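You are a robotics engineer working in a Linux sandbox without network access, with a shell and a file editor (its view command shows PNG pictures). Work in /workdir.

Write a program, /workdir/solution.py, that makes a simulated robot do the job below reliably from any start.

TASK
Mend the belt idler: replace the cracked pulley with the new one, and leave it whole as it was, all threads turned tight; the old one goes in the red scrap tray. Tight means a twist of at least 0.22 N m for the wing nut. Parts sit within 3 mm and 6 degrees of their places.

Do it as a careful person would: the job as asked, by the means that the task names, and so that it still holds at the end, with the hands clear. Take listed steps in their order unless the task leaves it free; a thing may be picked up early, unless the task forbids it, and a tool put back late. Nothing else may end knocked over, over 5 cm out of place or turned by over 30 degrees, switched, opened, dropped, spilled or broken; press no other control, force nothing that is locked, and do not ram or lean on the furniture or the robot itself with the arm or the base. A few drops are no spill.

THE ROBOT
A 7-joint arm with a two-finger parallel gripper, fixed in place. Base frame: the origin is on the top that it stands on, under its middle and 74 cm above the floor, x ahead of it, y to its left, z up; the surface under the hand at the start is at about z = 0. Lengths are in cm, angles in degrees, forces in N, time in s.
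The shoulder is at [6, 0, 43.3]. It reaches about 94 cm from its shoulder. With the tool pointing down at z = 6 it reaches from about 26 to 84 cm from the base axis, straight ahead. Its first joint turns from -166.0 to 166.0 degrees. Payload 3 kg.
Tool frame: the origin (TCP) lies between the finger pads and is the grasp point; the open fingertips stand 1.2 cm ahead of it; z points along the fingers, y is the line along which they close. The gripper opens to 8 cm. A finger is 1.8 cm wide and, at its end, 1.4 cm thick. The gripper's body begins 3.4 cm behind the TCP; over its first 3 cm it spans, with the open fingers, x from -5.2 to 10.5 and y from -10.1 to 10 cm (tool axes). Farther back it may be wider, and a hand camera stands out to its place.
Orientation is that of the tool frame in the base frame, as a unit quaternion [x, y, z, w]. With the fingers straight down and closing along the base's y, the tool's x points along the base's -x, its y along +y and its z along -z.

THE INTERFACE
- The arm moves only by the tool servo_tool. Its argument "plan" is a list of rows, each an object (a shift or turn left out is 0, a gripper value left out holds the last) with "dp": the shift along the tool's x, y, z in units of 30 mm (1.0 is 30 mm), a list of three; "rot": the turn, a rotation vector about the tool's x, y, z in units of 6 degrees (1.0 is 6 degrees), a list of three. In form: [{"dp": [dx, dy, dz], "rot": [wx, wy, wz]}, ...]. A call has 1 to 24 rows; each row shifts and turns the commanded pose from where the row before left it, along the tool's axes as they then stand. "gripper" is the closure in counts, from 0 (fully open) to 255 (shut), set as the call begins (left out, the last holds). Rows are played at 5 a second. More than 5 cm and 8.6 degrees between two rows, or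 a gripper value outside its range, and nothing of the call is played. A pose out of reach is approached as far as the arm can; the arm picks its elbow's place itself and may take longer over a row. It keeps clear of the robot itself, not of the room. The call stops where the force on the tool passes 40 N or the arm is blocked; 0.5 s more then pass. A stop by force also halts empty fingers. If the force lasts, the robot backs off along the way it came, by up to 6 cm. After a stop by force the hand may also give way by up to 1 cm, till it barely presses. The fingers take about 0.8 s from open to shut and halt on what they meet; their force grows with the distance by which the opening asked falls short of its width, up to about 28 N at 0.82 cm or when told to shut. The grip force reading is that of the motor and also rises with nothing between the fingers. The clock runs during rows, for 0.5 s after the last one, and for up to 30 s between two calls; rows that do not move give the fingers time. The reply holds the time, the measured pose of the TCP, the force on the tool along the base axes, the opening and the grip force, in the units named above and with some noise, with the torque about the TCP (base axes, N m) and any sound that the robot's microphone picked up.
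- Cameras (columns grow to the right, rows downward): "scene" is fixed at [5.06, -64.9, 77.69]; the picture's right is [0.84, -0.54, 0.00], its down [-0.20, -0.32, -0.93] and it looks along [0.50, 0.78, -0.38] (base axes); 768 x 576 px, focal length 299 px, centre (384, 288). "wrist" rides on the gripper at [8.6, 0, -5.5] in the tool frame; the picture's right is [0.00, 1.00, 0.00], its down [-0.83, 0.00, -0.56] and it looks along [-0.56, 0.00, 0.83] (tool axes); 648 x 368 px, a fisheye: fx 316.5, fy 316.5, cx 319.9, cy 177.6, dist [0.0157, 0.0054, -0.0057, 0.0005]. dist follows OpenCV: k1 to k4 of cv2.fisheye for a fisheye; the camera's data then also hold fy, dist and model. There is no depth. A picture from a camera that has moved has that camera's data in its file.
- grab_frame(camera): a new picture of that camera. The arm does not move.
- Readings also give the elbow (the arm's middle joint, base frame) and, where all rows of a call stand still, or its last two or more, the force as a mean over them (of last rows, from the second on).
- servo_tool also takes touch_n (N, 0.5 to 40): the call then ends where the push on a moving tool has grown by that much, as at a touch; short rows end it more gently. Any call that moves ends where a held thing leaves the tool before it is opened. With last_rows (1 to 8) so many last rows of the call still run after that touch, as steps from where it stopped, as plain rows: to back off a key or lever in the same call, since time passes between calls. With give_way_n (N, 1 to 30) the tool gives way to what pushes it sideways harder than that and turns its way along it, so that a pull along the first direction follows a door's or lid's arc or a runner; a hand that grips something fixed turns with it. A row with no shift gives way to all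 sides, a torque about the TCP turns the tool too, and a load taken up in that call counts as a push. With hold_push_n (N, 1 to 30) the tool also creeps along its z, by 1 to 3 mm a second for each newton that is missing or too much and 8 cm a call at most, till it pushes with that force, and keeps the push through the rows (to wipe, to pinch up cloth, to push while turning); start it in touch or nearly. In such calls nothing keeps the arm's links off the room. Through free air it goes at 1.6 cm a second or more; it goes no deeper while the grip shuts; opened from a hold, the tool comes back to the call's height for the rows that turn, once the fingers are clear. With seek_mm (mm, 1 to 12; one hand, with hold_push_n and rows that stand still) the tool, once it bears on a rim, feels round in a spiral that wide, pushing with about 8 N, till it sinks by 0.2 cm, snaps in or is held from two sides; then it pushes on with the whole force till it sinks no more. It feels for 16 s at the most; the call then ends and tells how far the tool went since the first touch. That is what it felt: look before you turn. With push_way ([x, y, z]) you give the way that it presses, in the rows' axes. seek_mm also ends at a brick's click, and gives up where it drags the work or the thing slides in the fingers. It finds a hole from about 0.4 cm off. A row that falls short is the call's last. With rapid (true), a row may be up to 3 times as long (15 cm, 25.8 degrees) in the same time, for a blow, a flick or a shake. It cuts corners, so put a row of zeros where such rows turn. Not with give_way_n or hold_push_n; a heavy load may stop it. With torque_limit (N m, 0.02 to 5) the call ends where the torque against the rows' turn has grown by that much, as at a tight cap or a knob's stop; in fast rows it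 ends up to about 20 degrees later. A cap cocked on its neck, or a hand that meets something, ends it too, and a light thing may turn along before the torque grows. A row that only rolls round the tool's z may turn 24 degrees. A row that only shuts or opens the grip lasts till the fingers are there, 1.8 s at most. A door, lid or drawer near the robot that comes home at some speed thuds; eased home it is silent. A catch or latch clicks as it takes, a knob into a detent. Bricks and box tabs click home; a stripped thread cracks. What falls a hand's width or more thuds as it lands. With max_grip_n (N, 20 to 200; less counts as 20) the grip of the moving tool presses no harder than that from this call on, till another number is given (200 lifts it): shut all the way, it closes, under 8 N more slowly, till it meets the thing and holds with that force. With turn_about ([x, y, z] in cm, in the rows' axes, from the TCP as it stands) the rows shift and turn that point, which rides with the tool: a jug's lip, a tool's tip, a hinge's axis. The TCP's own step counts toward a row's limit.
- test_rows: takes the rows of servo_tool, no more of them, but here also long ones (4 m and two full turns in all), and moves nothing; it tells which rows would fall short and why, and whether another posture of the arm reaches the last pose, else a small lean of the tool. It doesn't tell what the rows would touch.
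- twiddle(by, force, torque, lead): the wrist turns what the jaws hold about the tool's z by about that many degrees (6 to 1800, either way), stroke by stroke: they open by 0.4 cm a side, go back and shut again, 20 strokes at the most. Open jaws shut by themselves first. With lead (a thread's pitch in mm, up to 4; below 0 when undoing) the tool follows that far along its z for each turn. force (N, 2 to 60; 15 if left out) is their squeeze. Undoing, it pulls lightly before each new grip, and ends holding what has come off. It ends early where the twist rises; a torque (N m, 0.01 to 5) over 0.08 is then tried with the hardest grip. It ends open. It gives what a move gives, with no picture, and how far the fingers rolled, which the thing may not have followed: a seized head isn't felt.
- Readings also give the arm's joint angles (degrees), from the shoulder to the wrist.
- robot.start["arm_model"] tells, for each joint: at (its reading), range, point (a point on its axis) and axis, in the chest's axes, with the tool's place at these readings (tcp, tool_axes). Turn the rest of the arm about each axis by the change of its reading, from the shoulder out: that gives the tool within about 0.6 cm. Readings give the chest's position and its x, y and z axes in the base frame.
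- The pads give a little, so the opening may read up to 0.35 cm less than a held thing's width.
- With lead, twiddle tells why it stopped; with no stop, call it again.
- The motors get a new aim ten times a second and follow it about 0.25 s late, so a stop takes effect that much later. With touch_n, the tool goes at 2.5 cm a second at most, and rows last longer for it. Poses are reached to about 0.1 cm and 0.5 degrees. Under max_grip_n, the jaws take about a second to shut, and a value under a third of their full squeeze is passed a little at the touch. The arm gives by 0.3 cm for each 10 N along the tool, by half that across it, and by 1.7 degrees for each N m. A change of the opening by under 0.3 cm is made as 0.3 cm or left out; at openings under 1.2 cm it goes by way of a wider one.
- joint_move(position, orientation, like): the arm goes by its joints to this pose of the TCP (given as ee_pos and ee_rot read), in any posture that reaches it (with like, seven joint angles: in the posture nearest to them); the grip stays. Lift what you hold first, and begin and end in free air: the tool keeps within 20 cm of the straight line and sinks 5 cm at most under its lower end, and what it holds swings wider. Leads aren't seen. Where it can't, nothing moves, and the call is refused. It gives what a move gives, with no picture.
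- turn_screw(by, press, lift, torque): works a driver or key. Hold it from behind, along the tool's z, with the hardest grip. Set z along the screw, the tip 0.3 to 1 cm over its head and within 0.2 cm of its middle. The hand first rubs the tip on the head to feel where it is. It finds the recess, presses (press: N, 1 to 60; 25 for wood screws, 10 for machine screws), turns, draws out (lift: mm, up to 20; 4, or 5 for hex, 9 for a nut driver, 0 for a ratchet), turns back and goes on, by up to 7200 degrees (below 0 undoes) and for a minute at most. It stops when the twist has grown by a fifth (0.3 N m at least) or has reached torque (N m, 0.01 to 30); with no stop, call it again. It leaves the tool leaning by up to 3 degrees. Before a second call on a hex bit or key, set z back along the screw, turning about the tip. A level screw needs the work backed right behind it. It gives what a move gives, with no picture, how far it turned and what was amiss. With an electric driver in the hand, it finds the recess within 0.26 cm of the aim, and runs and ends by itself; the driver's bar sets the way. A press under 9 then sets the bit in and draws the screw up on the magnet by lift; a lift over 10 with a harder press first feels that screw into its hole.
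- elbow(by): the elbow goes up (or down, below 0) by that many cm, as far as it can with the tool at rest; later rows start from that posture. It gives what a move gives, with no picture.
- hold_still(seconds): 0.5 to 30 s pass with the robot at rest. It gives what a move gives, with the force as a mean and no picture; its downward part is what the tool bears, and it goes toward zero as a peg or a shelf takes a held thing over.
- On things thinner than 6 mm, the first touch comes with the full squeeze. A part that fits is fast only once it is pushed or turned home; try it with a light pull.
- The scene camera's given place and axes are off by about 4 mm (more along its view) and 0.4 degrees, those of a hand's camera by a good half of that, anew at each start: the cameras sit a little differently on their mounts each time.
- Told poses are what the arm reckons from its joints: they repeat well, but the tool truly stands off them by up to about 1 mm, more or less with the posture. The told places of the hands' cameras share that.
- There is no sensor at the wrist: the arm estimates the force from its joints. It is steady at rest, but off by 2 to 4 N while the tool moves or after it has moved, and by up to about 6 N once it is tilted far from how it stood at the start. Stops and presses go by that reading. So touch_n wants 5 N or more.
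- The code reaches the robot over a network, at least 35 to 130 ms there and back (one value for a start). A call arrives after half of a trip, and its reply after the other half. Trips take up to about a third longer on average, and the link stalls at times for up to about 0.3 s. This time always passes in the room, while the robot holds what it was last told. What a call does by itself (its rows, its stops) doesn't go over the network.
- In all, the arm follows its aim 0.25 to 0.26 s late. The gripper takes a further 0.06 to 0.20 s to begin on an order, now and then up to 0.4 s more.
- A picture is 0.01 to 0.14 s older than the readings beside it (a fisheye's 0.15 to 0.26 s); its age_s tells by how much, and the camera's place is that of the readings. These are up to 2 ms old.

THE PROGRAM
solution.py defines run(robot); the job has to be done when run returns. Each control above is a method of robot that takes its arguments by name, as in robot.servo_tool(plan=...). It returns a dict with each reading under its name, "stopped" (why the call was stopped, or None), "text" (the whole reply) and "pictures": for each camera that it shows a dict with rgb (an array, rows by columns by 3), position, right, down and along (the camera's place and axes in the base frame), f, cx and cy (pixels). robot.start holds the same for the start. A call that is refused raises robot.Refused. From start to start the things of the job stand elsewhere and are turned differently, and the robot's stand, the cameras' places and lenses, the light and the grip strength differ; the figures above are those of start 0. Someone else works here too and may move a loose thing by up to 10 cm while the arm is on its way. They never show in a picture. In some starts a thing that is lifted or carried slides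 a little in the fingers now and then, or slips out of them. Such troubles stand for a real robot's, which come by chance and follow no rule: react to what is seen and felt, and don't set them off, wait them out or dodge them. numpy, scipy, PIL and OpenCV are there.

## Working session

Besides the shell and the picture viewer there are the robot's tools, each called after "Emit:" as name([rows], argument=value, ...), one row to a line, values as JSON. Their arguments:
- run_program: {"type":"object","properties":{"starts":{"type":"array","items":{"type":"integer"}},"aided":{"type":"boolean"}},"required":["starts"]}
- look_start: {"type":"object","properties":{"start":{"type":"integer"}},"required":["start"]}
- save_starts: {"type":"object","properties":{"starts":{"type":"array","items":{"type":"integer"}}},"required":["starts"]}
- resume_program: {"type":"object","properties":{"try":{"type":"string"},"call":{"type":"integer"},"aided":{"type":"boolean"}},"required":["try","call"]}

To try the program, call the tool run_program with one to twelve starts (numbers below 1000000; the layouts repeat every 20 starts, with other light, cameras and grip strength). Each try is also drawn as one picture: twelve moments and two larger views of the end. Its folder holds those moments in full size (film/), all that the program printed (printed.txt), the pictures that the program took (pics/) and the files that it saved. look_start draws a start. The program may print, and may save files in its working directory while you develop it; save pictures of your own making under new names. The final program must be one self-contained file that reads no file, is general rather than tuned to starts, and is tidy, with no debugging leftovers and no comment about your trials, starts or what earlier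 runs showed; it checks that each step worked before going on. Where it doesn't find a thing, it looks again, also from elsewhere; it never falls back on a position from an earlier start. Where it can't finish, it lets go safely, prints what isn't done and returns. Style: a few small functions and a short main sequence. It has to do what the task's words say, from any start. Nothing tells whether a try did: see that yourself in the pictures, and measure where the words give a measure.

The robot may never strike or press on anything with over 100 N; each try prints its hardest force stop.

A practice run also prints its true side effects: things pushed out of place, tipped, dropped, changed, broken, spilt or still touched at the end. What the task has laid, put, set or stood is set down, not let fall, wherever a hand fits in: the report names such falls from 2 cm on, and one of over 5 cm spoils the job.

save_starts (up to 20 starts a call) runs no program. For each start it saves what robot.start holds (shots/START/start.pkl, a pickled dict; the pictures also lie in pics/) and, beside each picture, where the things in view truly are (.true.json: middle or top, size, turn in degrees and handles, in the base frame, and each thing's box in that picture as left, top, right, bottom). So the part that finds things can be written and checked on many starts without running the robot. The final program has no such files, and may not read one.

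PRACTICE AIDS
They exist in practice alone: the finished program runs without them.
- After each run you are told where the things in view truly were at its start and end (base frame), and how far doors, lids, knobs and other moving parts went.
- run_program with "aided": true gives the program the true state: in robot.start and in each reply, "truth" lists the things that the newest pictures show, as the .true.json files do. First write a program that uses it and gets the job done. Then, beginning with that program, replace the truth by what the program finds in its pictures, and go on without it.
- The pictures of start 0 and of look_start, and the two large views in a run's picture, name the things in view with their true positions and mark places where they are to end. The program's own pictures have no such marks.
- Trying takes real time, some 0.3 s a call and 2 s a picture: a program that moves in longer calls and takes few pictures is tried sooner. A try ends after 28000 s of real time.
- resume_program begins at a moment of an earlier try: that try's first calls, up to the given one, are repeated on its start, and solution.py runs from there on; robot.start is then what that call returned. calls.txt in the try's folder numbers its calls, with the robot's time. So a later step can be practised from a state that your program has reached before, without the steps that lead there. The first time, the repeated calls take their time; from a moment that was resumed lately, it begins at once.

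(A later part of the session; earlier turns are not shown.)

View /workdir/pics/ms.png

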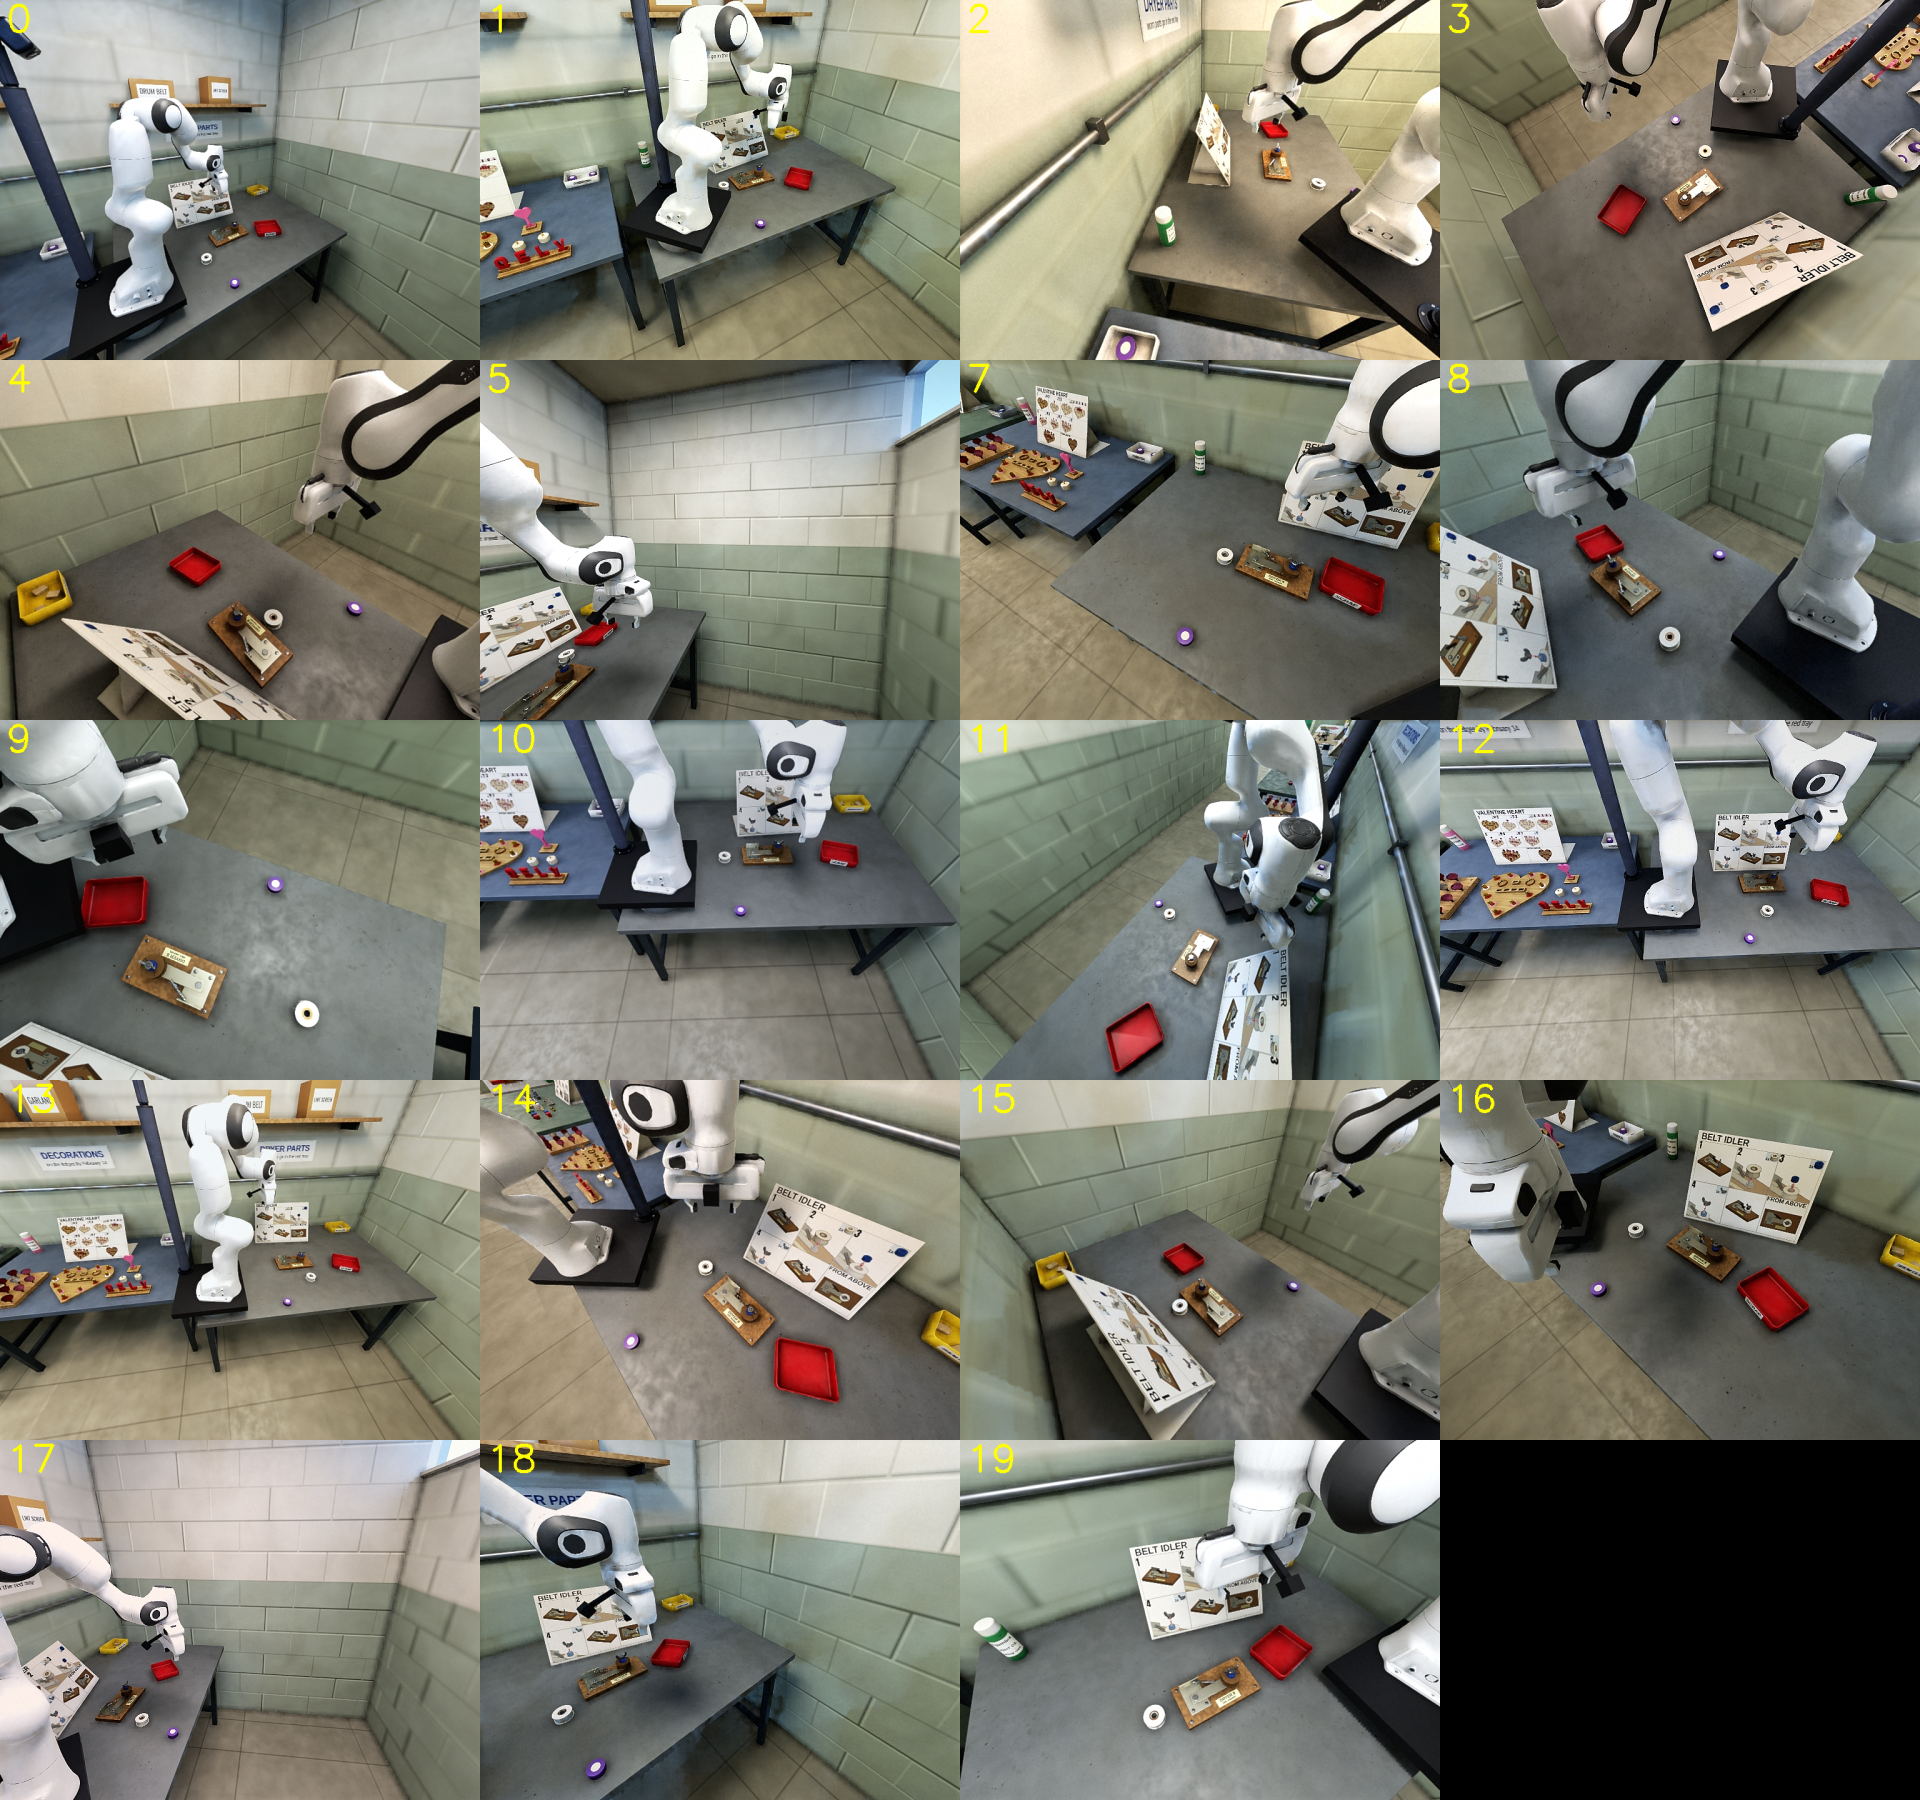

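```bash
cd /workdir; cat > lib0.py <<'E'
import numpy as np, cv2, pickle
from scipy.spatial.transform import Rotation as Rot
def down(yaw, pitch=0):
    return Rot.from_euler('z', yaw, degrees=True)*Rot.from_quat([0,1,0,0])*Rot.from_euler('y',pitch,degrees=True)
class Arm:
    def __init__(s, robot):
        s.r=robot; s.last=robot.start; s.n=0
    @property
    def p(s): return np.array(s.last['ee_pos'],float)
    @property
    def R(s): return Rot.from_quat(s.last['ee_rot'])
    def call(s,name,**k):
        s.last=getattr(s.r,name)(**k)
        kk={a:(b if a!='plan' else len(b)) for a,b in k.items()}
        print('>>',name,kk,list(s.last.get('pictures',{})))
        print('   '+' | '.join(l for l in s.last['text'].split('\n') if not l.startswith(('chest','elbow'))))
        return s.last
    def go(s,p=None,R=None,step=3.0,turn=8,**k):
        p0,R0=s.p,s.R
        p=p0 if p is None else np.array(p,float); R=R0 if R is None else R
        w=(R0.inv()*R).as_rotvec(degrees=True)
        n=max(1,int(np.ceil(max(np.linalg.norm(p-p0)/step,np.linalg.norm(w)/turn))))
        rows=[]
        for i in range(n):
            Ri=R0*Rot.from_rotvec(w*i/n,degrees=True)
            rows.append({'dp':(Ri.inv().apply(p-p0)/n/3).tolist(),'rot':(w/n/6).tolist()})
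        for i in range(0,n,24):
            r=s.call('servo_tool',plan=rows[i:i+24],**k)
            if r['stopped']: break
        print('   err',np.round(s.p-p,3),np.round((R.inv()*s.R).as_rotvec(degrees=True),2))
        return r
    def grip(s,g,n=5,**k):
        return s.call('servo_tool',plan=[{'dp':[0,0,0]}]*n,gripper=g,**k)
    def snap(s,name,cam='wrist'):
        r=s.r.grab_frame(camera=cam)
        pic=r['pictures'][cam]
        cv2.imwrite(f'{name}.png',pic['rgb'][...,::-1])
        pickle.dump(dict(pic=pic,p=s.p,q=s.R.as_quat(),truth=r.get('truth')),open(f'{name}.pkl','wb'))
        if r.get('truth'):
            tr=r['truth']
            print('   truth',name,tr)
        return pic
E
cat lib0.py > solution.py; cat >> solution.py <<'E'
def run(robot):
    a=Arm(robot)
    print(robot.start.get('truth'))
    a.go([48,25,30],down(85,25))
    a.snap('leaf')
    a.go([48,21,25],down(0))
    a.go([56.5,21,17],down(0))
    a.snap('s1')
    a.go([56.5,21,12],down(0))
    a.snap('s2')
    a.go([56.5,21,12],down(90))
    a.snap('s3')
    a.go([56.5,21,20],down(90))
    a.go([56.5,17,13],down(90,35))
    a.snap('s4')
    a.go([56.5,21,20],down(0))
    a.go([32,9.5,20],down(0))
    a.go([32,9.5,7],down(0))
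    a.snap('s5')
    a.go([32,9.5,20],down(0))
E
```

```text
(no output)
```

Emit:
run_program(starts=[0], aided=true)

```text
start 0: the program ran to its end; ended at 25 s after 17 calls; force stops 0; side effects: none; picture: runs/002_start0/film.png
truly, at the start (base frame, cm): new pulley middle [32.0, 9.5, 1.3], turned -173.0 degrees; spacer collar middle [56.5, 21.0, 6.6], turned 0.0 degrees; wing nut middle [56.5, 21.0, 8.4], turned 0.0 degrees; cracked pulley middle [56.5, 21.0, 4.7], turned 0.0 degrees; red scrap tray top [76.4, 12.1, 0.4], turned -24.0 degrees; leaflet middle [48.1, 53.8, 13.3], turned -5.0 degrees; scrap tray middle [76.4, 12.1, 1.8], turned -24.0 degrees
truly, at the end (base frame, cm): new pulley middle [32.0, 9.5, 1.3], turned -173.0 degrees; spacer collar middle [56.5, 21.0, 6.6], turned 0.0 degrees; wing nut middle [56.5, 21.0, 8.4], turned 0.0 degrees; cracked pulley middle [56.5, 21.0, 4.7], turned 0.0 degrees; red scrap tray top [76.4, 12.1, 0.4], turned -24.0 degrees; ribbon reel middle [37.0, -11.0, 0.9], turned -9.0 degrees
.4, 12.1, 1.8], 'size': [16.0, 13.0, 3.5], 'yaw': -24.0, 'tilt': 0, 'foot_top_z': [0.0, 3.5]}, {'name': 'ribbon reel', 'centre': [37.0, -11.0, 0.9], 'size': [4.4, 4.4, 1.8], 'yaw': -9.0, 'tilt': 0, 'foot_top_z': [0.0, 1.8]}, {'name': 'leaflet', 'centre': [48.1, 53.8, 13.3], 'size': [42.0, 19.3, 26.5], 'yaw': -5.0, 'tilt': 0, 'foot_top_z': [0.0, 26.5]}]
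>> servo_tool {'plan': 12} []
   time_s: 17.6 | ee_pos: [56.43, 20.95, 20.03] | ee_rot: [0.004, 1.0, 0.001, 0.0] | contact_force: [0.1, -1.4, 1.6] | torque: [0.18, 0.14, -0.07] | opening: 7.99 | grasp_force: 0.1 | joint angles: [16.7, 21.6, 5.6, 128.1, -3.8, 30.4, 25.5] | joints allow a turn about the tool's z of: [130.0, -270.0]
   err [-0.07 -0.05  0.03] [-0.11  0.    0.46]
>> servo_tool {'plan': 9} []
   time_s: 20.7 | ee_pos: [32.08, 9.43, 19.98] | ee_rot: [-0.004, 1.0, 0.002, 0.002] | contact_force: [-0.2, 0.6, 0.4] | torque: [0.2, 0.06, 0.14] | opening: 7.99 | grasp_force: 0.0 | joint angles: [-31.0, -21.0, 68.9, 173.7, 56.1, 23.8, -17.3] | joints allow a turn about the tool's z of: [150.0, -190.0]
   err [ 0.08 -0.07 -0.02] [-0.23 -0.23 -0.46]
>> servo_tool {'plan': 5} []
   time_s: 23.2 | ee_pos: [31.95, 9.43, 6.98] | ee_rot: [0.001, 1.0, -0.002, 0.001] | contact_force: [0.5, -2.4, 1.7] | torque: [0.4, 0.19, 0.03] | opening: 7.99 | grasp_force: 0.1 | joint angles: [-103.3, -36.1, 147.4, 155.3, 109.6, 19.5, -61.4] | joints allow a turn about the tool's z of: [190.0, -160.0]
   err [-0.05 -0.07 -0.02] [ 0.23 -0.11  0.11]
   truth s5 [{'name': 'new pulley', 'centre': [32.0, 9.5, 1.3], 'size': [5.4, 5.4, 2.5], 'yaw': -173.0, 'tilt': 0, 'foot_top_z': [0.0, 2.5]}, {'name': 'wing nut', 'centre': [56.5, 21.0, 8.4], 'size': [4.4, 1.8, 2.3], 'yaw': 0.0, 'tilt': 0, 'foot_top_z': [7.2, 9.5]}, {'name': 'cracked pulley', 'centre': [56.5, 21.0, 4.7], 'size': [5.4, 5.4, 2.5], 'yaw': 0.0, 'tilt': 0, 'foot_top_z': [3.4, 5.9]}, {'name': 'red scrap tray', 'top': [76.4, 12.1, 0.4], 'size': [14.4, 11.4], 'yaw': -24.0}, {'name': 'ribbon reel', 'centre': [37.0, -11.0, 0.9], 'size': [4.4, 4.4, 1.8], 'yaw': -9.0, 'tilt': 0, 'foot_top_z': [0.0, 1.8]}]
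>> servo_tool {'plan': 5} []
   time_s: 25.4 | ee_pos: [32.02, 9.52, 19.98] | ee_rot: [0.002, 1.0, -0.003, -0.003] | contact_force: [0.2, -0.4, -0.3] | torque: [0.25, 0.06, -0.1] | opening: 7.99 | grasp_force: 0.0 | joint angles: [-33.4, -23.3, 72.5, 173.1, 58.1, 26.3, -17.6] | joints allow a turn about the tool's z of: [140.0, -190.0]
   err [ 0.02  0.02 -0.02] [0.34 0.34 0.23]
```

```bash
cd /workdir/runs/002_start0; ls . pics; grep -v truth printed.txt | cut -c1-330 | tail -n +2 | head -40; python3 -c "
import cv2,numpy as np
ims=[cv2.imread(n+'.png') for n in ['leaf','s1','s2','s3','s4','s5']]
ims=[cv2.resize(i,None,fx=1.5,fy=1.5,interpolation=cv2.INTER_CUBIC) for i in ims]
cv2.imwrite('/workdir/pics/a.png',np.vstack([np.hstack(ims[i:i+2]) for i in (0,2,4)]))"
```

```text
.:
calls.txt
film
film.png
leaf.pkl
leaf.png
pics
printed.txt
s1.pkl
s1.png
s2.pkl
s2.png
s3.pkl
s3.png
s4.pkl
s4.png
s5.pkl
s5.png
solution.py

pics:
000_scene.json
000_scene.png
000_wrist.json
000_wrist.png
002_wrist.json
002_wrist.png
006_wrist.json
006_wrist.png
008_wrist.json
008_wrist.png
011_wrist.json
011_wrist.png
014_wrist.json
014_wrist.png
020_wrist.json
020_wrist.png
>> servo_tool {'plan': 11} []
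   time_s: 2.8 | ee_pos: [47.98, 24.93, 30.04] | ee_rot: [-0.661, 0.719, -0.144, -0.159] | contact_force: [-0.1, -0.9, -0.6] | torque: [0.16, 0.18, 0.03] | opening: 7.99 | grasp_force: 0.0 | joint angles: [30.4, 9.3, 6.4, 125.7, -21.4, 63.9, -35.5] | joints allow a turn about the tool's z of: [150.0, -170.0]
   err [-0.02 -0.07  0.04] [-0.1  -0.22 -0.21]
>> servo_tool {'plan': 12} []
   time_s: 5.9 | ee_pos: [48.04, 21.0, 24.92] | ee_rot: [0.003, 1.0, -0.003, 0.001] | contact_force: [-0.7, -0.4, 1.4] | torque: [0.11, 0.01, 0.11] | opening: 7.99 | grasp_force: 0.0 | joint angles: [26.3, 5.2, 0.3, 143.2, -0.8, 31.8, 27.7] | joints allow a turn about the tool's z of: [90.0, -240.0]
   err [ 0.04  0.   -0.08] [ 0.34 -0.11  0.34]
>> servo_tool {'plan': 4} []
   time_s: 7.3 | ee_pos: [56.46, 21.05, 17.06] | ee_rot: [0.0, 1.0, 0.0, -0.002] | contact_force: [0.7, -2.0, 0.8] | torque: [0.28, 0.04, -0.05] | opening: 7.99 | grasp_force: 0.0 | joint angles: [22.9, 25.6, -0.2, 127.3, 0.5, 27.2, 22.3] | joints allow a turn about the tool's z of: [140.0, -270.0]
   err [-0.04  0.05  0.06] [0.   0.23 0.  ]
>> servo_tool {'plan': 2} []
   time_s: 8.4 | ee_pos: [56.5, 21.02, 12.04] | ee_rot: [0.0, 1.0, 0.001, 0.0] | contact_force: [0.4, -0.3, 1.4] | torque: [0.19, -0.05, 0.02] | opening: 7.99 | grasp_force: 0.0 | joint angles: [22.8, 32.9, -0.2, 125.5, 0.4, 21.7, 22.3] | joints allow a turn about the tool's z of: [140.0, -270.0]
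   err [0.   0.02 0.04] [-0.11  0.    0.  ]
>> servo_tool {'plan': 12} []
   time_s: 11.5 | ee_pos: [56.5, 21.02, 12.01] | ee_rot: [0.709, -0.705, 0.002, -0.001] | contact_force: [0.3, -1.1, 1.1] | torque: [0.33, 0.21, 0.15] | opening: 7.99 | grasp_force: 0.1 | joint angles: [5.0, 34.3, 15.2, 124.8, -22.4, 23.2, -51.9] | joints allow a turn about the tool's z of: [230.0, -180.0]
   err [0.   0.02 0.01] [ 0.24  0.08 -0.32]
>> servo_tool {'plan': 3} []
   time_s: 12.9 | ee_pos: [56.46, 21.03, 19.99] | ee_rot: [-0.706, 0.708, 0.002, 0.001] | contact_force: [-1.1, -1.9, -1.0] | torque: [0.37, -0.08, -0.04] | opening: 7.99 | grasp_force: 0.1 | joint angles: [0.2, 23.4, 21.4, 127.6, -15.6, 31.5, -56.4] | joints allow a turn about the tool's z of: [220.0, -180.0]
   err [-0.04  0.03 -0.01] [-0.08 -0.24  0.16]
>> servo_tool {'plan': 5} []
   time_s: 14.5 | ee_pos: [56.58, 16.96, 12.99] | ee_rot: [0.675, -0.672, 0.214, 0.214] | contact_force: [1.4, -0.8, -0.7] | torque: [-0.13, 0.14, 0.0] | opening: 7.99 | grasp_force: 0.1 | joint angles: [21.9, 36.6, 4.8, 114.3, -43.0, 55.4, -30.8] | joints allow a turn about the tool's z of: [210.0, -190.0]
   err [ 0.08 -0.04 -0.01] [ 0.07  0.25 -0.23]
>> servo_tool {'plan': 12} []
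   time_s: 17.6 | ee_pos: [56.43, 20.95, 20.03] | ee_rot: [0.004, 1.0, 0.001, 0.0] | contact_force: [0.1, -1.4, 1.6] | torque: [0.18, 0.14, -0.07] | opening: 7.99 | grasp_force: 0.1 | joint angles: [16.7, 21.6, 5.6, 128.1, -3.8, 30.4, 25.5] | joints allow a turn about the tool's z of: [130.0, -270.0]
   err [-0.07 -0.05  0.03] [-0.11  0.    0.46]
>> servo_tool {'plan': 9} []
   time_s: 20.7 | ee_pos: [32.08, 9.43, 19.98] | ee_rot: [-0.004, 1.0, 0.002, 0.002] | contact_force: [-0.2, 0.6, 0.4] | torque: [0.2, 0.06, 0.14] | opening: 7.99 | grasp_force: 0.0 | joint angles: [-31.0, -21.0, 68.9, 173.7, 56.1, 23.8, -17.3] | joints allow a turn about the tool's z of: [150.0, -190.0]
   err [ 0.08 -0.07 -0.02] [-0.23 -0.23 -0.46]
>> servo_tool {'plan': 5} []
   time_s: 23.2 | ee_pos: [31.95, 9.43, 6.98] | ee_rot: [0.001, 1.0, -0.002, 0.001] | contact_force: [0.5, -2.4, 1.7] | torque: [0.4, 0.19, 0.03] | opening: 7.99 | grasp_force: 0.1 | joint angles: [-103.3, -36.1, 147.4, 155.3, 109.6, 19.5, -61.4] | joints allow a turn about the tool's z of: [190.0, -160.0]
   err [-0.05 -0.07 -0.02] [ 0.23 -0.11  0.11]
>> servo_tool {'plan': 5} []
   time_s: 25.4 | ee_pos: [32.02, 9.52, 19.98] | ee_rot: [0.002, 1.0, -0.003, -0.003] | contact_force: [0.2, -0.4, -0.3] | torque: [0.25, 0.06, -0.1] | opening: 7.99 | grasp_force: 0.0 | joint angles: [-33.4, -23.3, 72.5, 173.1, 58.1, 26.3, -17.6] | joints allow a turn about the tool's z of: [140.0, -190.0]
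   err [ 0.02  0.02 -0.02] [0.34 0.34 0.23]
```

View /workdir/pics/a.png

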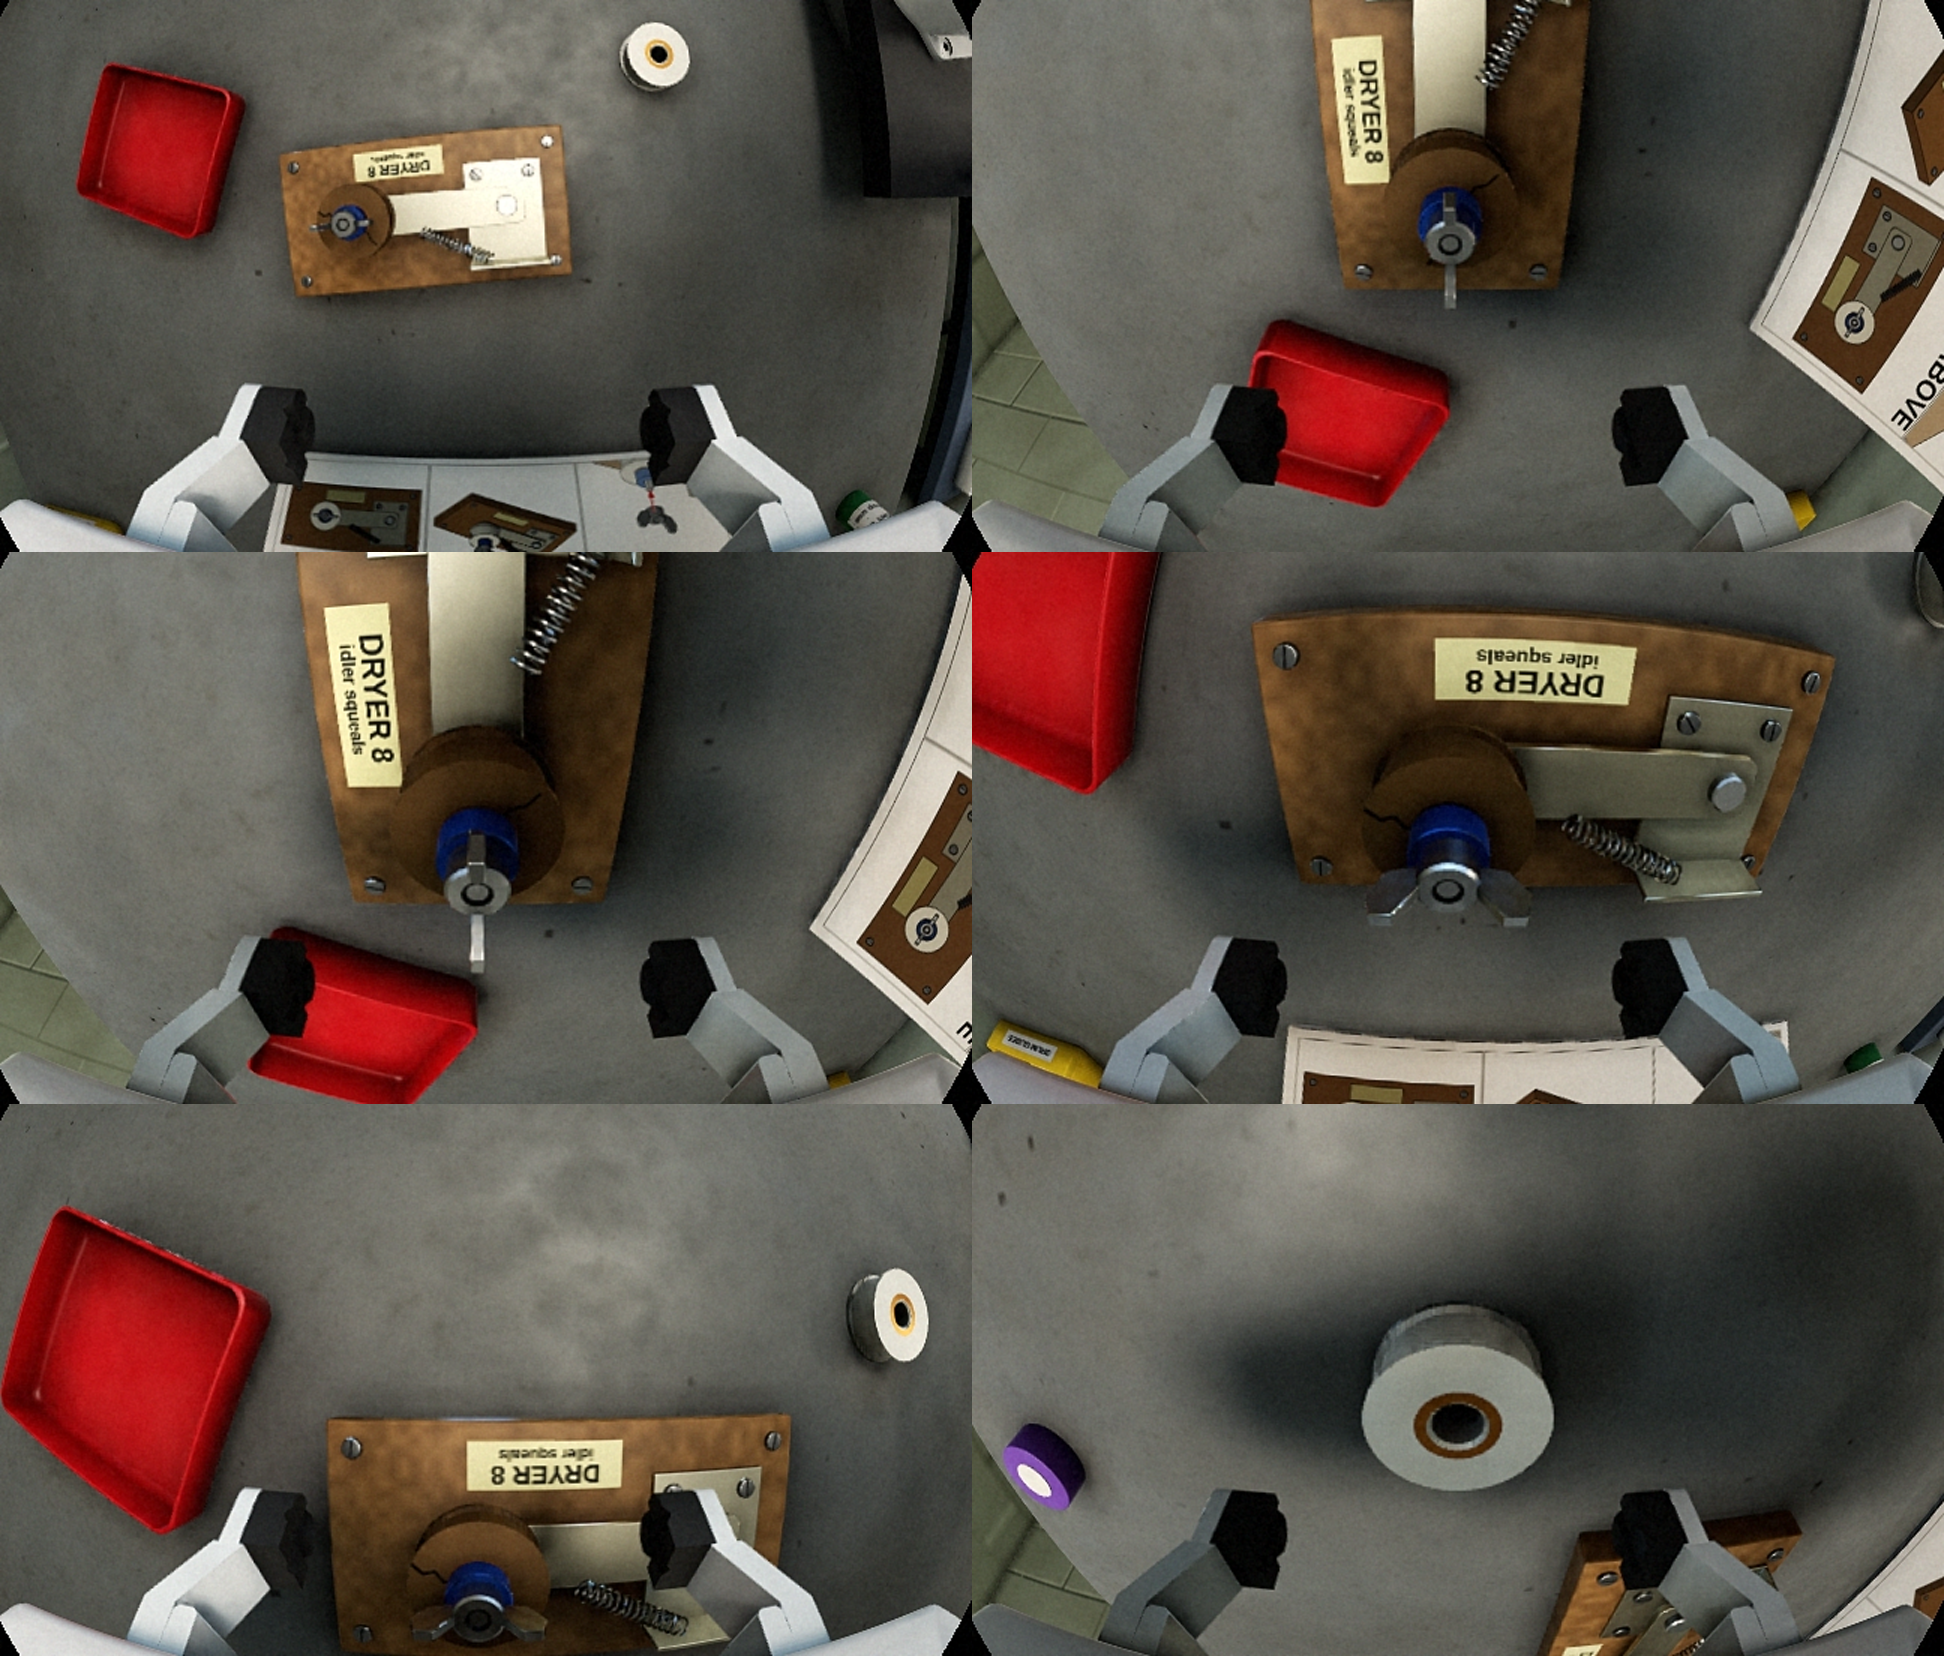

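```bash
cd /workdir; cat > vis0.py <<'E'
import numpy as np, cv2, pickle
def project(pic,P):
    P=np.asarray(P,float)-np.asarray(pic['position'])
    x,y,z=P@np.asarray(pic['right']),P@np.asarray(pic['down']),P@np.asarray(pic['along'])
    if pic.get('model')=='fisheye':
        r=np.hypot(x,y)+1e-12; t=np.arctan2(r,z); k=pic['dist']
        td=t*(1+k[0]*t**2+k[1]*t**4+k[2]*t**6+k[3]*t**8)
        return np.stack([pic['cx']+pic['f']*td*x/r,pic['cy']+pic['fy']*td*y/r],-1)
    return np.stack([pic['cx']+pic['f']*x/z,pic['cy']+pic['f']*y/z],-1)
def ortho(pic,c,z,half,res):
    n=int(round(2*half/res)); g=(np.arange(n)-(n-1)/2)*res
    X,Y=np.meshgrid(c[0]+g,c[1]-g)
    uv=project(pic,np.stack([X,Y,np.full_like(X,z)],-1)).astype(np.float32)
    return cv2.remap(pic['rgb'],uv[...,0],uv[...,1],cv2.INTER_CUBIC)
def vert(pic,c,ang,half,res):
    n=int(round(2*half/res)); g=(np.arange(n)-(n-1)/2)*res
    S,Z=np.meshgrid(g,c[2]-g); a=np.radians(ang)
    uv=project(pic,np.stack([c[0]+S*np.cos(a),c[1]+S*np.sin(a),Z],-1)).astype(np.float32)
    return cv2.remap(pic['rgb'],uv[...,0],uv[...,1],cv2.INTER_CUBIC)
def grid(im,half,res,step=1):
    im=im.copy(); n=im.shape[0]
    for k in np.arange(-int(half/step),int(half/step)+1):
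        u=int(round((n-1)/2+k*step/res))
        if 0<=u<n:
            im[::6,u]=(0,255,0) if k else (255,0,0); im[u,::6]=(0,255,0) if k else (255,0,0)
    return im
def L(f): return pickle.load(open(f,'rb'))['pic']
def save(f,rows): cv2.imwrite(f,np.vstack([np.hstack(r) for r in rows])[...,::-1])
E
python3 -c "
from vis0 import *
d='runs/002_start0/'
s2,s3,s4,s5=[L(d+n+'.pkl') for n in('s2','s3','s4','s5')]
h,r=3,.015
br=lambda i:np.clip(i*1.6,0,255).astype(np.uint8)
save('pics/a.png',[[grid(br(ortho(s,(56.5,21),8.4,h,r)),h,r) for s in (s2,s3,s4)],[grid(br(vert(s3,(56.5,21,8),0,h,r)),h,r),grid(br(ortho(s3,(56.5,21),5.9,h,r)),h,r),grid(ortho(s5,(32,9.5),2.5,h,r),h,r)]])
"
```

```text
(no output)
```

View /workdir/pics/a.png

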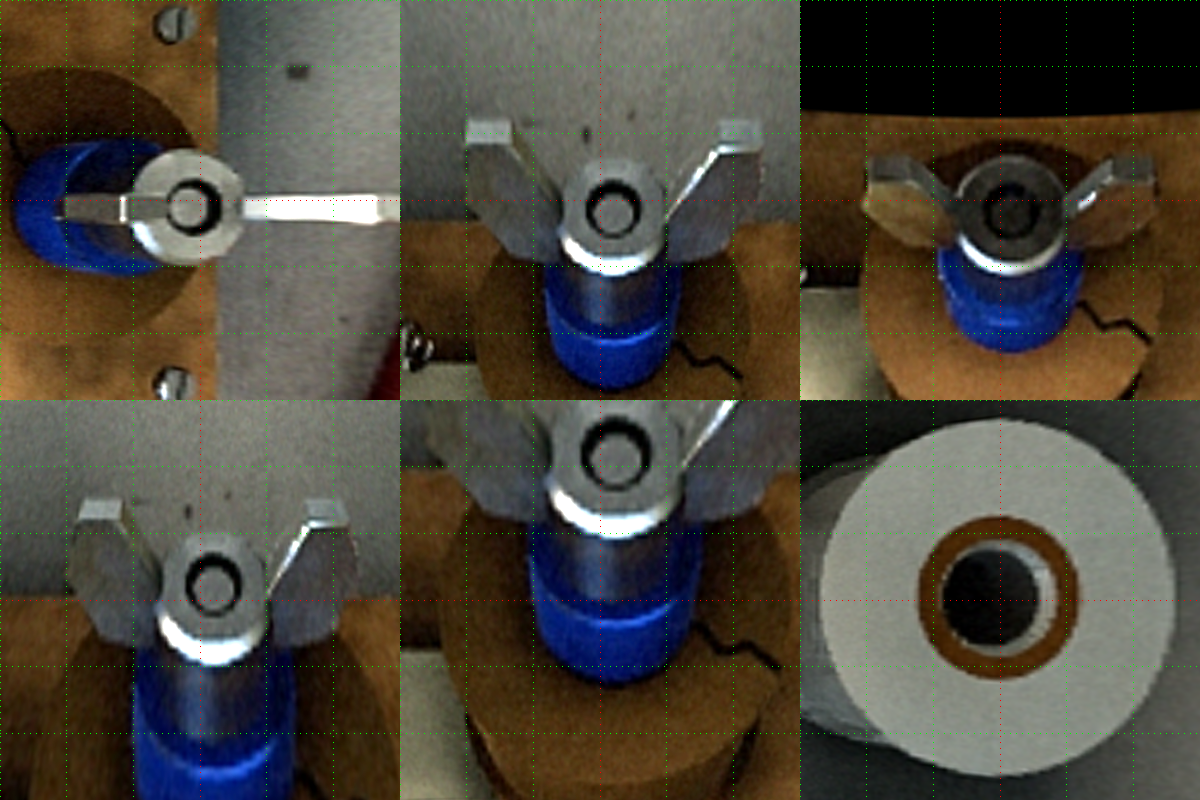

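```bash
cd /workdir; python3 - <<'E'
s=open('lib0.py').read()
s=s.replace("print('   truth',name,tr)","print('   truth',name,[(t['name'],t.get('centre'),t.get('yaw'),t.get('tilt')) for t in tr if t['name'] in ('wing nut','spacer collar','new pulley','cracked pulley')])")
s=s.replace("""        print('   '+' | '.join(l for l in s.last['text'].split('\\n') if not l.startswith(('chest','elbow'))))""","""        print('   '+' | '.join(l for l in s.last['text'].split('\\n') if not l.startswith(('chest','elbow','joint','ee_rot'))), 'yaw %.1f'%s.yaw)""")
s=s.replace("    def call(","    @property\n    def yaw(s):\n        x=-s.R.apply([1,0,0]); return np.degrees(np.arctan2(x[1],x[0]))\n    def call(")
s=s.replace("        print('   err',np.round(s.p-p,3),np.round((R.inv()*s.R).as_rotvec(degrees=True),2))\n","")
open('lib0.py','w').write(s)
E
cat lib0.py > solution.py; cat >> solution.py <<'E'
def run(robot):
    a=Arm(robot)
    a.go([56.5,21,14],down(90))
    a.go([56.5,21,8.9],down(90),step=1,gripper=70)
    a.snap('t0')
    a.grip(130,max_grip_n=20)
    a.snap('t1')
    print(a.last.keys())
    a.call('twiddle',by=-180,force=20,lead=-1.25)
    print(a.last.keys())
    a.snap('t2')
    a.call('twiddle',by=-360,force=20,lead=-1.25)
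    a.snap('t3')
    a.call('twiddle',by=-720,force=20,lead=-1.25)
    a.snap('t4')
    a.call('twiddle',by=-1800,force=20,lead=-1.25)
    a.snap('t5')
E
```

```text
(no output)
```

Emit:
run_program(starts=[0], aided=true)

```text
start 0: the program ran to its end; ended at 198 s after 13 calls; force stops 0; side effects: none; picture: runs/003_start0/film.png
truly, at the start (base frame, cm): new pulley middle [32.0, 9.5, 1.3], turned -173.0 degrees; spacer collar middle [56.5, 21.0, 6.6], turned 0.0 degrees; wing nut middle [56.5, 21.0, 8.4], turned 0.0 degrees; cracked pulley middle [56.5, 21.0, 4.7], turned 0.0 degrees; red scrap tray top [76.4, 12.1, 0.4], turned -24.0 degrees; leaflet middle [48.1, 53.8, 13.3], turned -5.0 degrees; scrap tray middle [76.4, 12.1, 1.8], turned -24.0 degrees
truly, at the end (base frame, cm): new pulley middle [32.0, 9.5, 1.3], turned -173.0 degrees; spacer collar middle [56.5, 21.0, 6.6], turned 0.0 degrees; wing nut middle [56.5, 21.0, 9.1], turned 0.0 degrees; cracked pulley middle [56.5, 21.0, 4.7], turned 0.0 degrees; red scrap tray top [76.4, 12.1, 0.4], turned -24.0 degrees; scrap tray middle [76.4, 12.1, 1.8], turned -24.0 degrees; leaflet middle [48.1, 53.8, 13.3], turned -5.0 degrees; ribbon reel middle [37.0, -11.0, 0.9], turned -9.0 degrees
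 6.6], 0.0, 0), ('wing nut', [56.5, 21.0, 8.4], 0.0, 0), ('cracked pulley', [56.5, 21.0, 4.7], 0.0, 0)]
dict_keys(['stopped', 'text', 'time_s', 'ee_pos', 'ee_rot', 'contact_force', 'mean force', 'torque', 'opening', 'grasp_force', 'joint angles', 'elbow', "joints allow a turn about the tool's z of", 'chest position', 'chest axes', 'truth', 'pictures'])
>> twiddle {'by': -180, 'force': 20, 'lead': -1.25} []
   time_s: 26.7 | ee_pos: [56.57, 21.02, 9.04] | contact_force: [0.3, -1.4, 0.2] | mean force: [0.3, -1.41, 0.26] | torque: [0.26, 0.18, 0.02] | opening: 6.5 | grasp_force: 0.1 | fingers rolled: -180.0 | strokes: 3 yaw -140.4
dict_keys(['stopped', 'text', 'time_s', 'ee_pos', 'ee_rot', 'contact_force', 'mean force', 'torque', 'opening', 'grasp_force', 'joint angles', 'elbow', 'chest position', 'chest axes', 'fingers rolled', 'strokes', 'truth', 'pictures'])
   truth t2 [('new pulley', [32.0, 9.5, 1.3], -173.0, 0), ('spacer collar', [56.5, 21.0, 6.6], 0.0, 0), ('wing nut', [56.5, 21.0, 8.4], 142.0, 0), ('cracked pulley', [56.5, 21.0, 4.7], 0.0, 0)]
>> twiddle {'by': -360, 'force': 20, 'lead': -1.25} []
   time_s: 60.1 | ee_pos: [56.54, 20.98, 9.11] | contact_force: [1.3, -0.6, 0.6] | mean force: [1.21, -0.66, 0.67] | torque: [0.12, 0.28, 0.09] | opening: 6.43 | grasp_force: 0.1 | fingers rolled: -360.0 | strokes: 3 yaw -140.3
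   truth t3 [('new pulley', [32.0, 9.5, 1.3], -173.0, 0), ('spacer collar', [56.5, 21.0, 6.6], 0.0, 0), ('wing nut', [56.5, 21.0, 8.5], 143.0, 0), ('cracked pulley', [56.5, 21.0, 4.7], 0.0, 0)]
>> twiddle {'by': -720, 'force': 20, 'lead': -1.25} []
   time_s: 121.6 | ee_pos: [56.54, 20.96, 9.27] | contact_force: [1.6, -2.1, 0.3] | mean force: [1.63, -2.1, 0.36] | torque: [0.36, 0.28, -0.03] | opening: 6.43 | grasp_force: 0.1 | fingers rolled: -720.0 | strokes: 5 yaw -139.9
   truth t4 [('new pulley', [32.0, 9.5, 1.3], -173.0, 0), ('spacer collar', [56.5, 21.0, 6.6], 0.0, 0), ('wing nut', [56.5, 21.0, 8.8], 145.0, 0), ('cracked pulley', [56.5, 21.0, 4.7], 0.0, 0)]
>> twiddle {'by': -1800, 'force': 20, 'lead': -1.25} []
   time_s: 197.6 | ee_pos: [56.54, 21.02, 9.68] | contact_force: [1.4, -2.1, -0.4] | mean force: [1.47, -2.03, -0.39] | torque: [0.53, 0.19, -0.03] | opening: 6.43 | grasp_force: 0.0 | fingers rolled: -930.0 | strokes: 6 yaw -109.5
   truth t5 [('new pulley', [32.0, 9.5, 1.3], -173.0, 0), ('spacer collar', [56.5, 21.0, 6.6], 0.0, 0), ('wing nut', [56.5, 21.0, 9.1], 0.0, 0), ('cracked pulley', [56.5, 21.0, 4.7], 0.0, 0)]
```

```bash
cd /workdir; cat > sheet.py <<'E'
import cv2,numpy as np,sys
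d=sys.argv[1]; names=sys.argv[2:]
ims=[]
for n in names:
    im=cv2.imread(f'{d}/{n}.png'); im=im[60:368,130:518].copy(); cv2.putText(im,n,(5,22),0,.7,(0,255,255),2); ims.append(im)
c=4 if len(ims)>6 or len(ims)==4 else 3
while len(ims)%c: ims.append(np.zeros_like(ims[0]))
cv2.imwrite('/workdir/pics/a.png',np.vstack([np.hstack(ims[i:i+c]) for i in range(0,len(ims),c)]))
E
head -9 runs/003_start0/printed.txt | cut -c1-300; python3 sheet.py runs/003_start0 t0 t1 t2 t3 t4 t5; cat runs/003_start0/calls.txt | cut -c1-200
```

```text
>> servo_tool {'plan': 12} []
   time_s: 3.0 | ee_pos: [56.47, 21.04, 13.94] | contact_force: [0.4, -0.4, 0.1] | torque: [0.13, 0.28, 0.08] | opening: 7.99 | grasp_force: 0.0 yaw 90.2
>> servo_tool {'plan': 6, 'gripper': 70} []
   time_s: 4.8 | ee_pos: [56.52, 20.98, 8.88] | contact_force: [-1.2, -1.1, 1.2] | torque: [0.24, -0.27, 0.05] | opening: 5.81 | grasp_force: 0.0 yaw 89.8
   truth t0 [('new pulley', [32.0, 9.5, 1.3], -173.0, 0), ('spacer collar', [56.5, 21.0, 6.6], 0.0, 0), ('wing nut', [56.5, 21.0, 8.4], 0.0, 0), ('cracked pulley', [56.5, 21.0, 4.7], 0.0, 0)]
>> servo_tool {'plan': 5, 'gripper': 130, 'max_grip_n': 20} []
   time_s: 7.1 | ee_pos: [56.56, 20.98, 8.9] | contact_force: [1.0, 1.4, 1.1] | mean force: [0.52, 0.58, 1.14] | torque: [0.2, -0.41, -0.01] | opening: 4.3 | grasp_force: 16.7 yaw 89.8
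   truth t1 [('new pulley', [32.0, 9.5, 1.3], -173.0, 0), ('spacer collar', [56.5, 21.0, 6.6], 0.0, 0), ('wing nut', [56.5, 21.0, 8.4], 0.0, 0), ('cracked pulley', [56.5, 21.0, 4.7], 0.0, 0)]
dict_keys(['stopped', 'text', 'time_s', 'ee_pos', 'ee_rot', 'contact_force', 'mean force', 'torque', 'opening', 'grasp_force', 'joint angles', 'elbow', "joints allow a turn about the tool's z of", 'chest position', 'chest axes', 'truth', 'pictures'])
1 3.0 s servo_tool
2 4.8 s servo_tool
3 4.9 s grab_frame
4 7.1 s servo_tool
5 7.2 s grab_frame
6 26.7 s twiddle
7 26.8 s grab_frame
8 60.1 s twiddle
9 60.2 s grab_frame
10 121.6 s twiddle
11 121.7 s grab_frame
12 197.6 s twiddle
13 197.7 s grab_frame
```

View /workdir/pics/a.png

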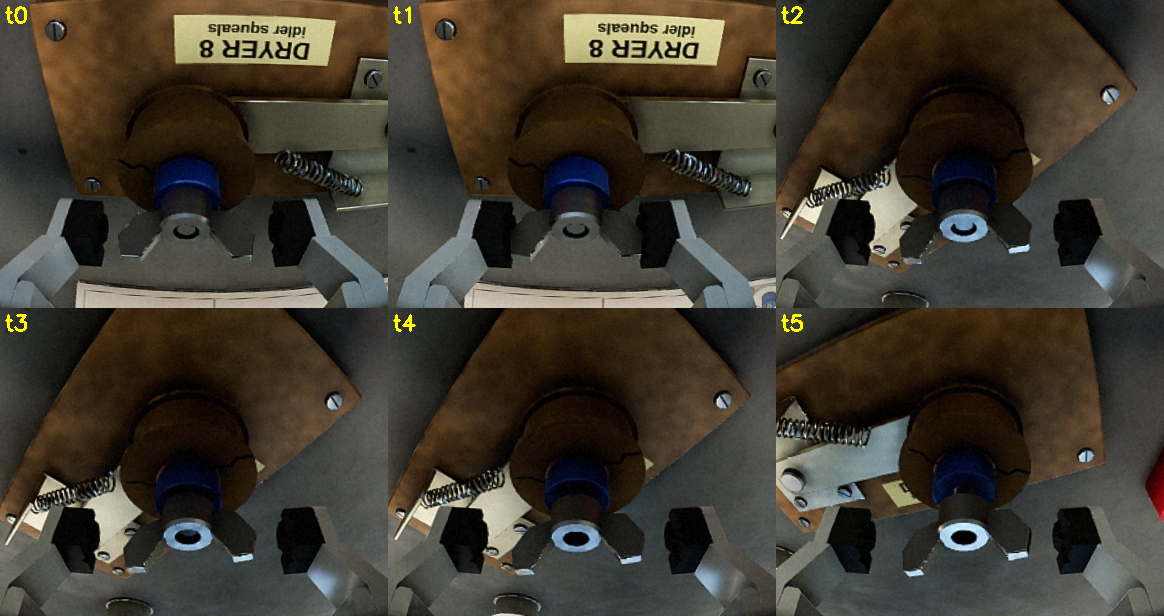

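```bash
cd /workdir; cat lib0.py > solution.py; cat >> solution.py <<'E'
def roll(a,deg,lead,n=None,**k):
    n=n or int(np.ceil(abs(deg)/20))
    return a.call('servo_tool',plan=[{'dp':[0,0,lead*deg/360/n/3],'rot':[0,0,deg/n/6]}]*n,**k)
def run(robot):
    a=Arm(robot)
    z=9.6
    a.go([56.5,21,z],down(180))
    a.go([56.5,21,z],down(90))
    for i in range(10):
        a.grip(135,n=3,max_grip_n=20)
        roll(a,-180,0.125)
        z+=0.0625
        r=a.call('hold_still',seconds=0.5)
        f0=r['mean force'][2]
        r=a.call('servo_tool',plan=[{'dp':[0,0,-0.05]}]*2+[{'dp':[0,0,0]}]*3)
        a.snap(f'u{i}')
        if r['mean force'][2]-f0>-2 and i>1: break
        a.go([56.5,21,z],None)
        a.grip(70,n=2)
        a.go([56.5,21,z],down(180),turn=8)
        a.go([56.5,21,z],down(90),turn=8)
    a.go([56.5,21,13],None,step=1)
    a.snap('v0')
    a.go([53.5,21,13],None,step=1)
    a.snap('v1')
E
```

```text
(no output)
```

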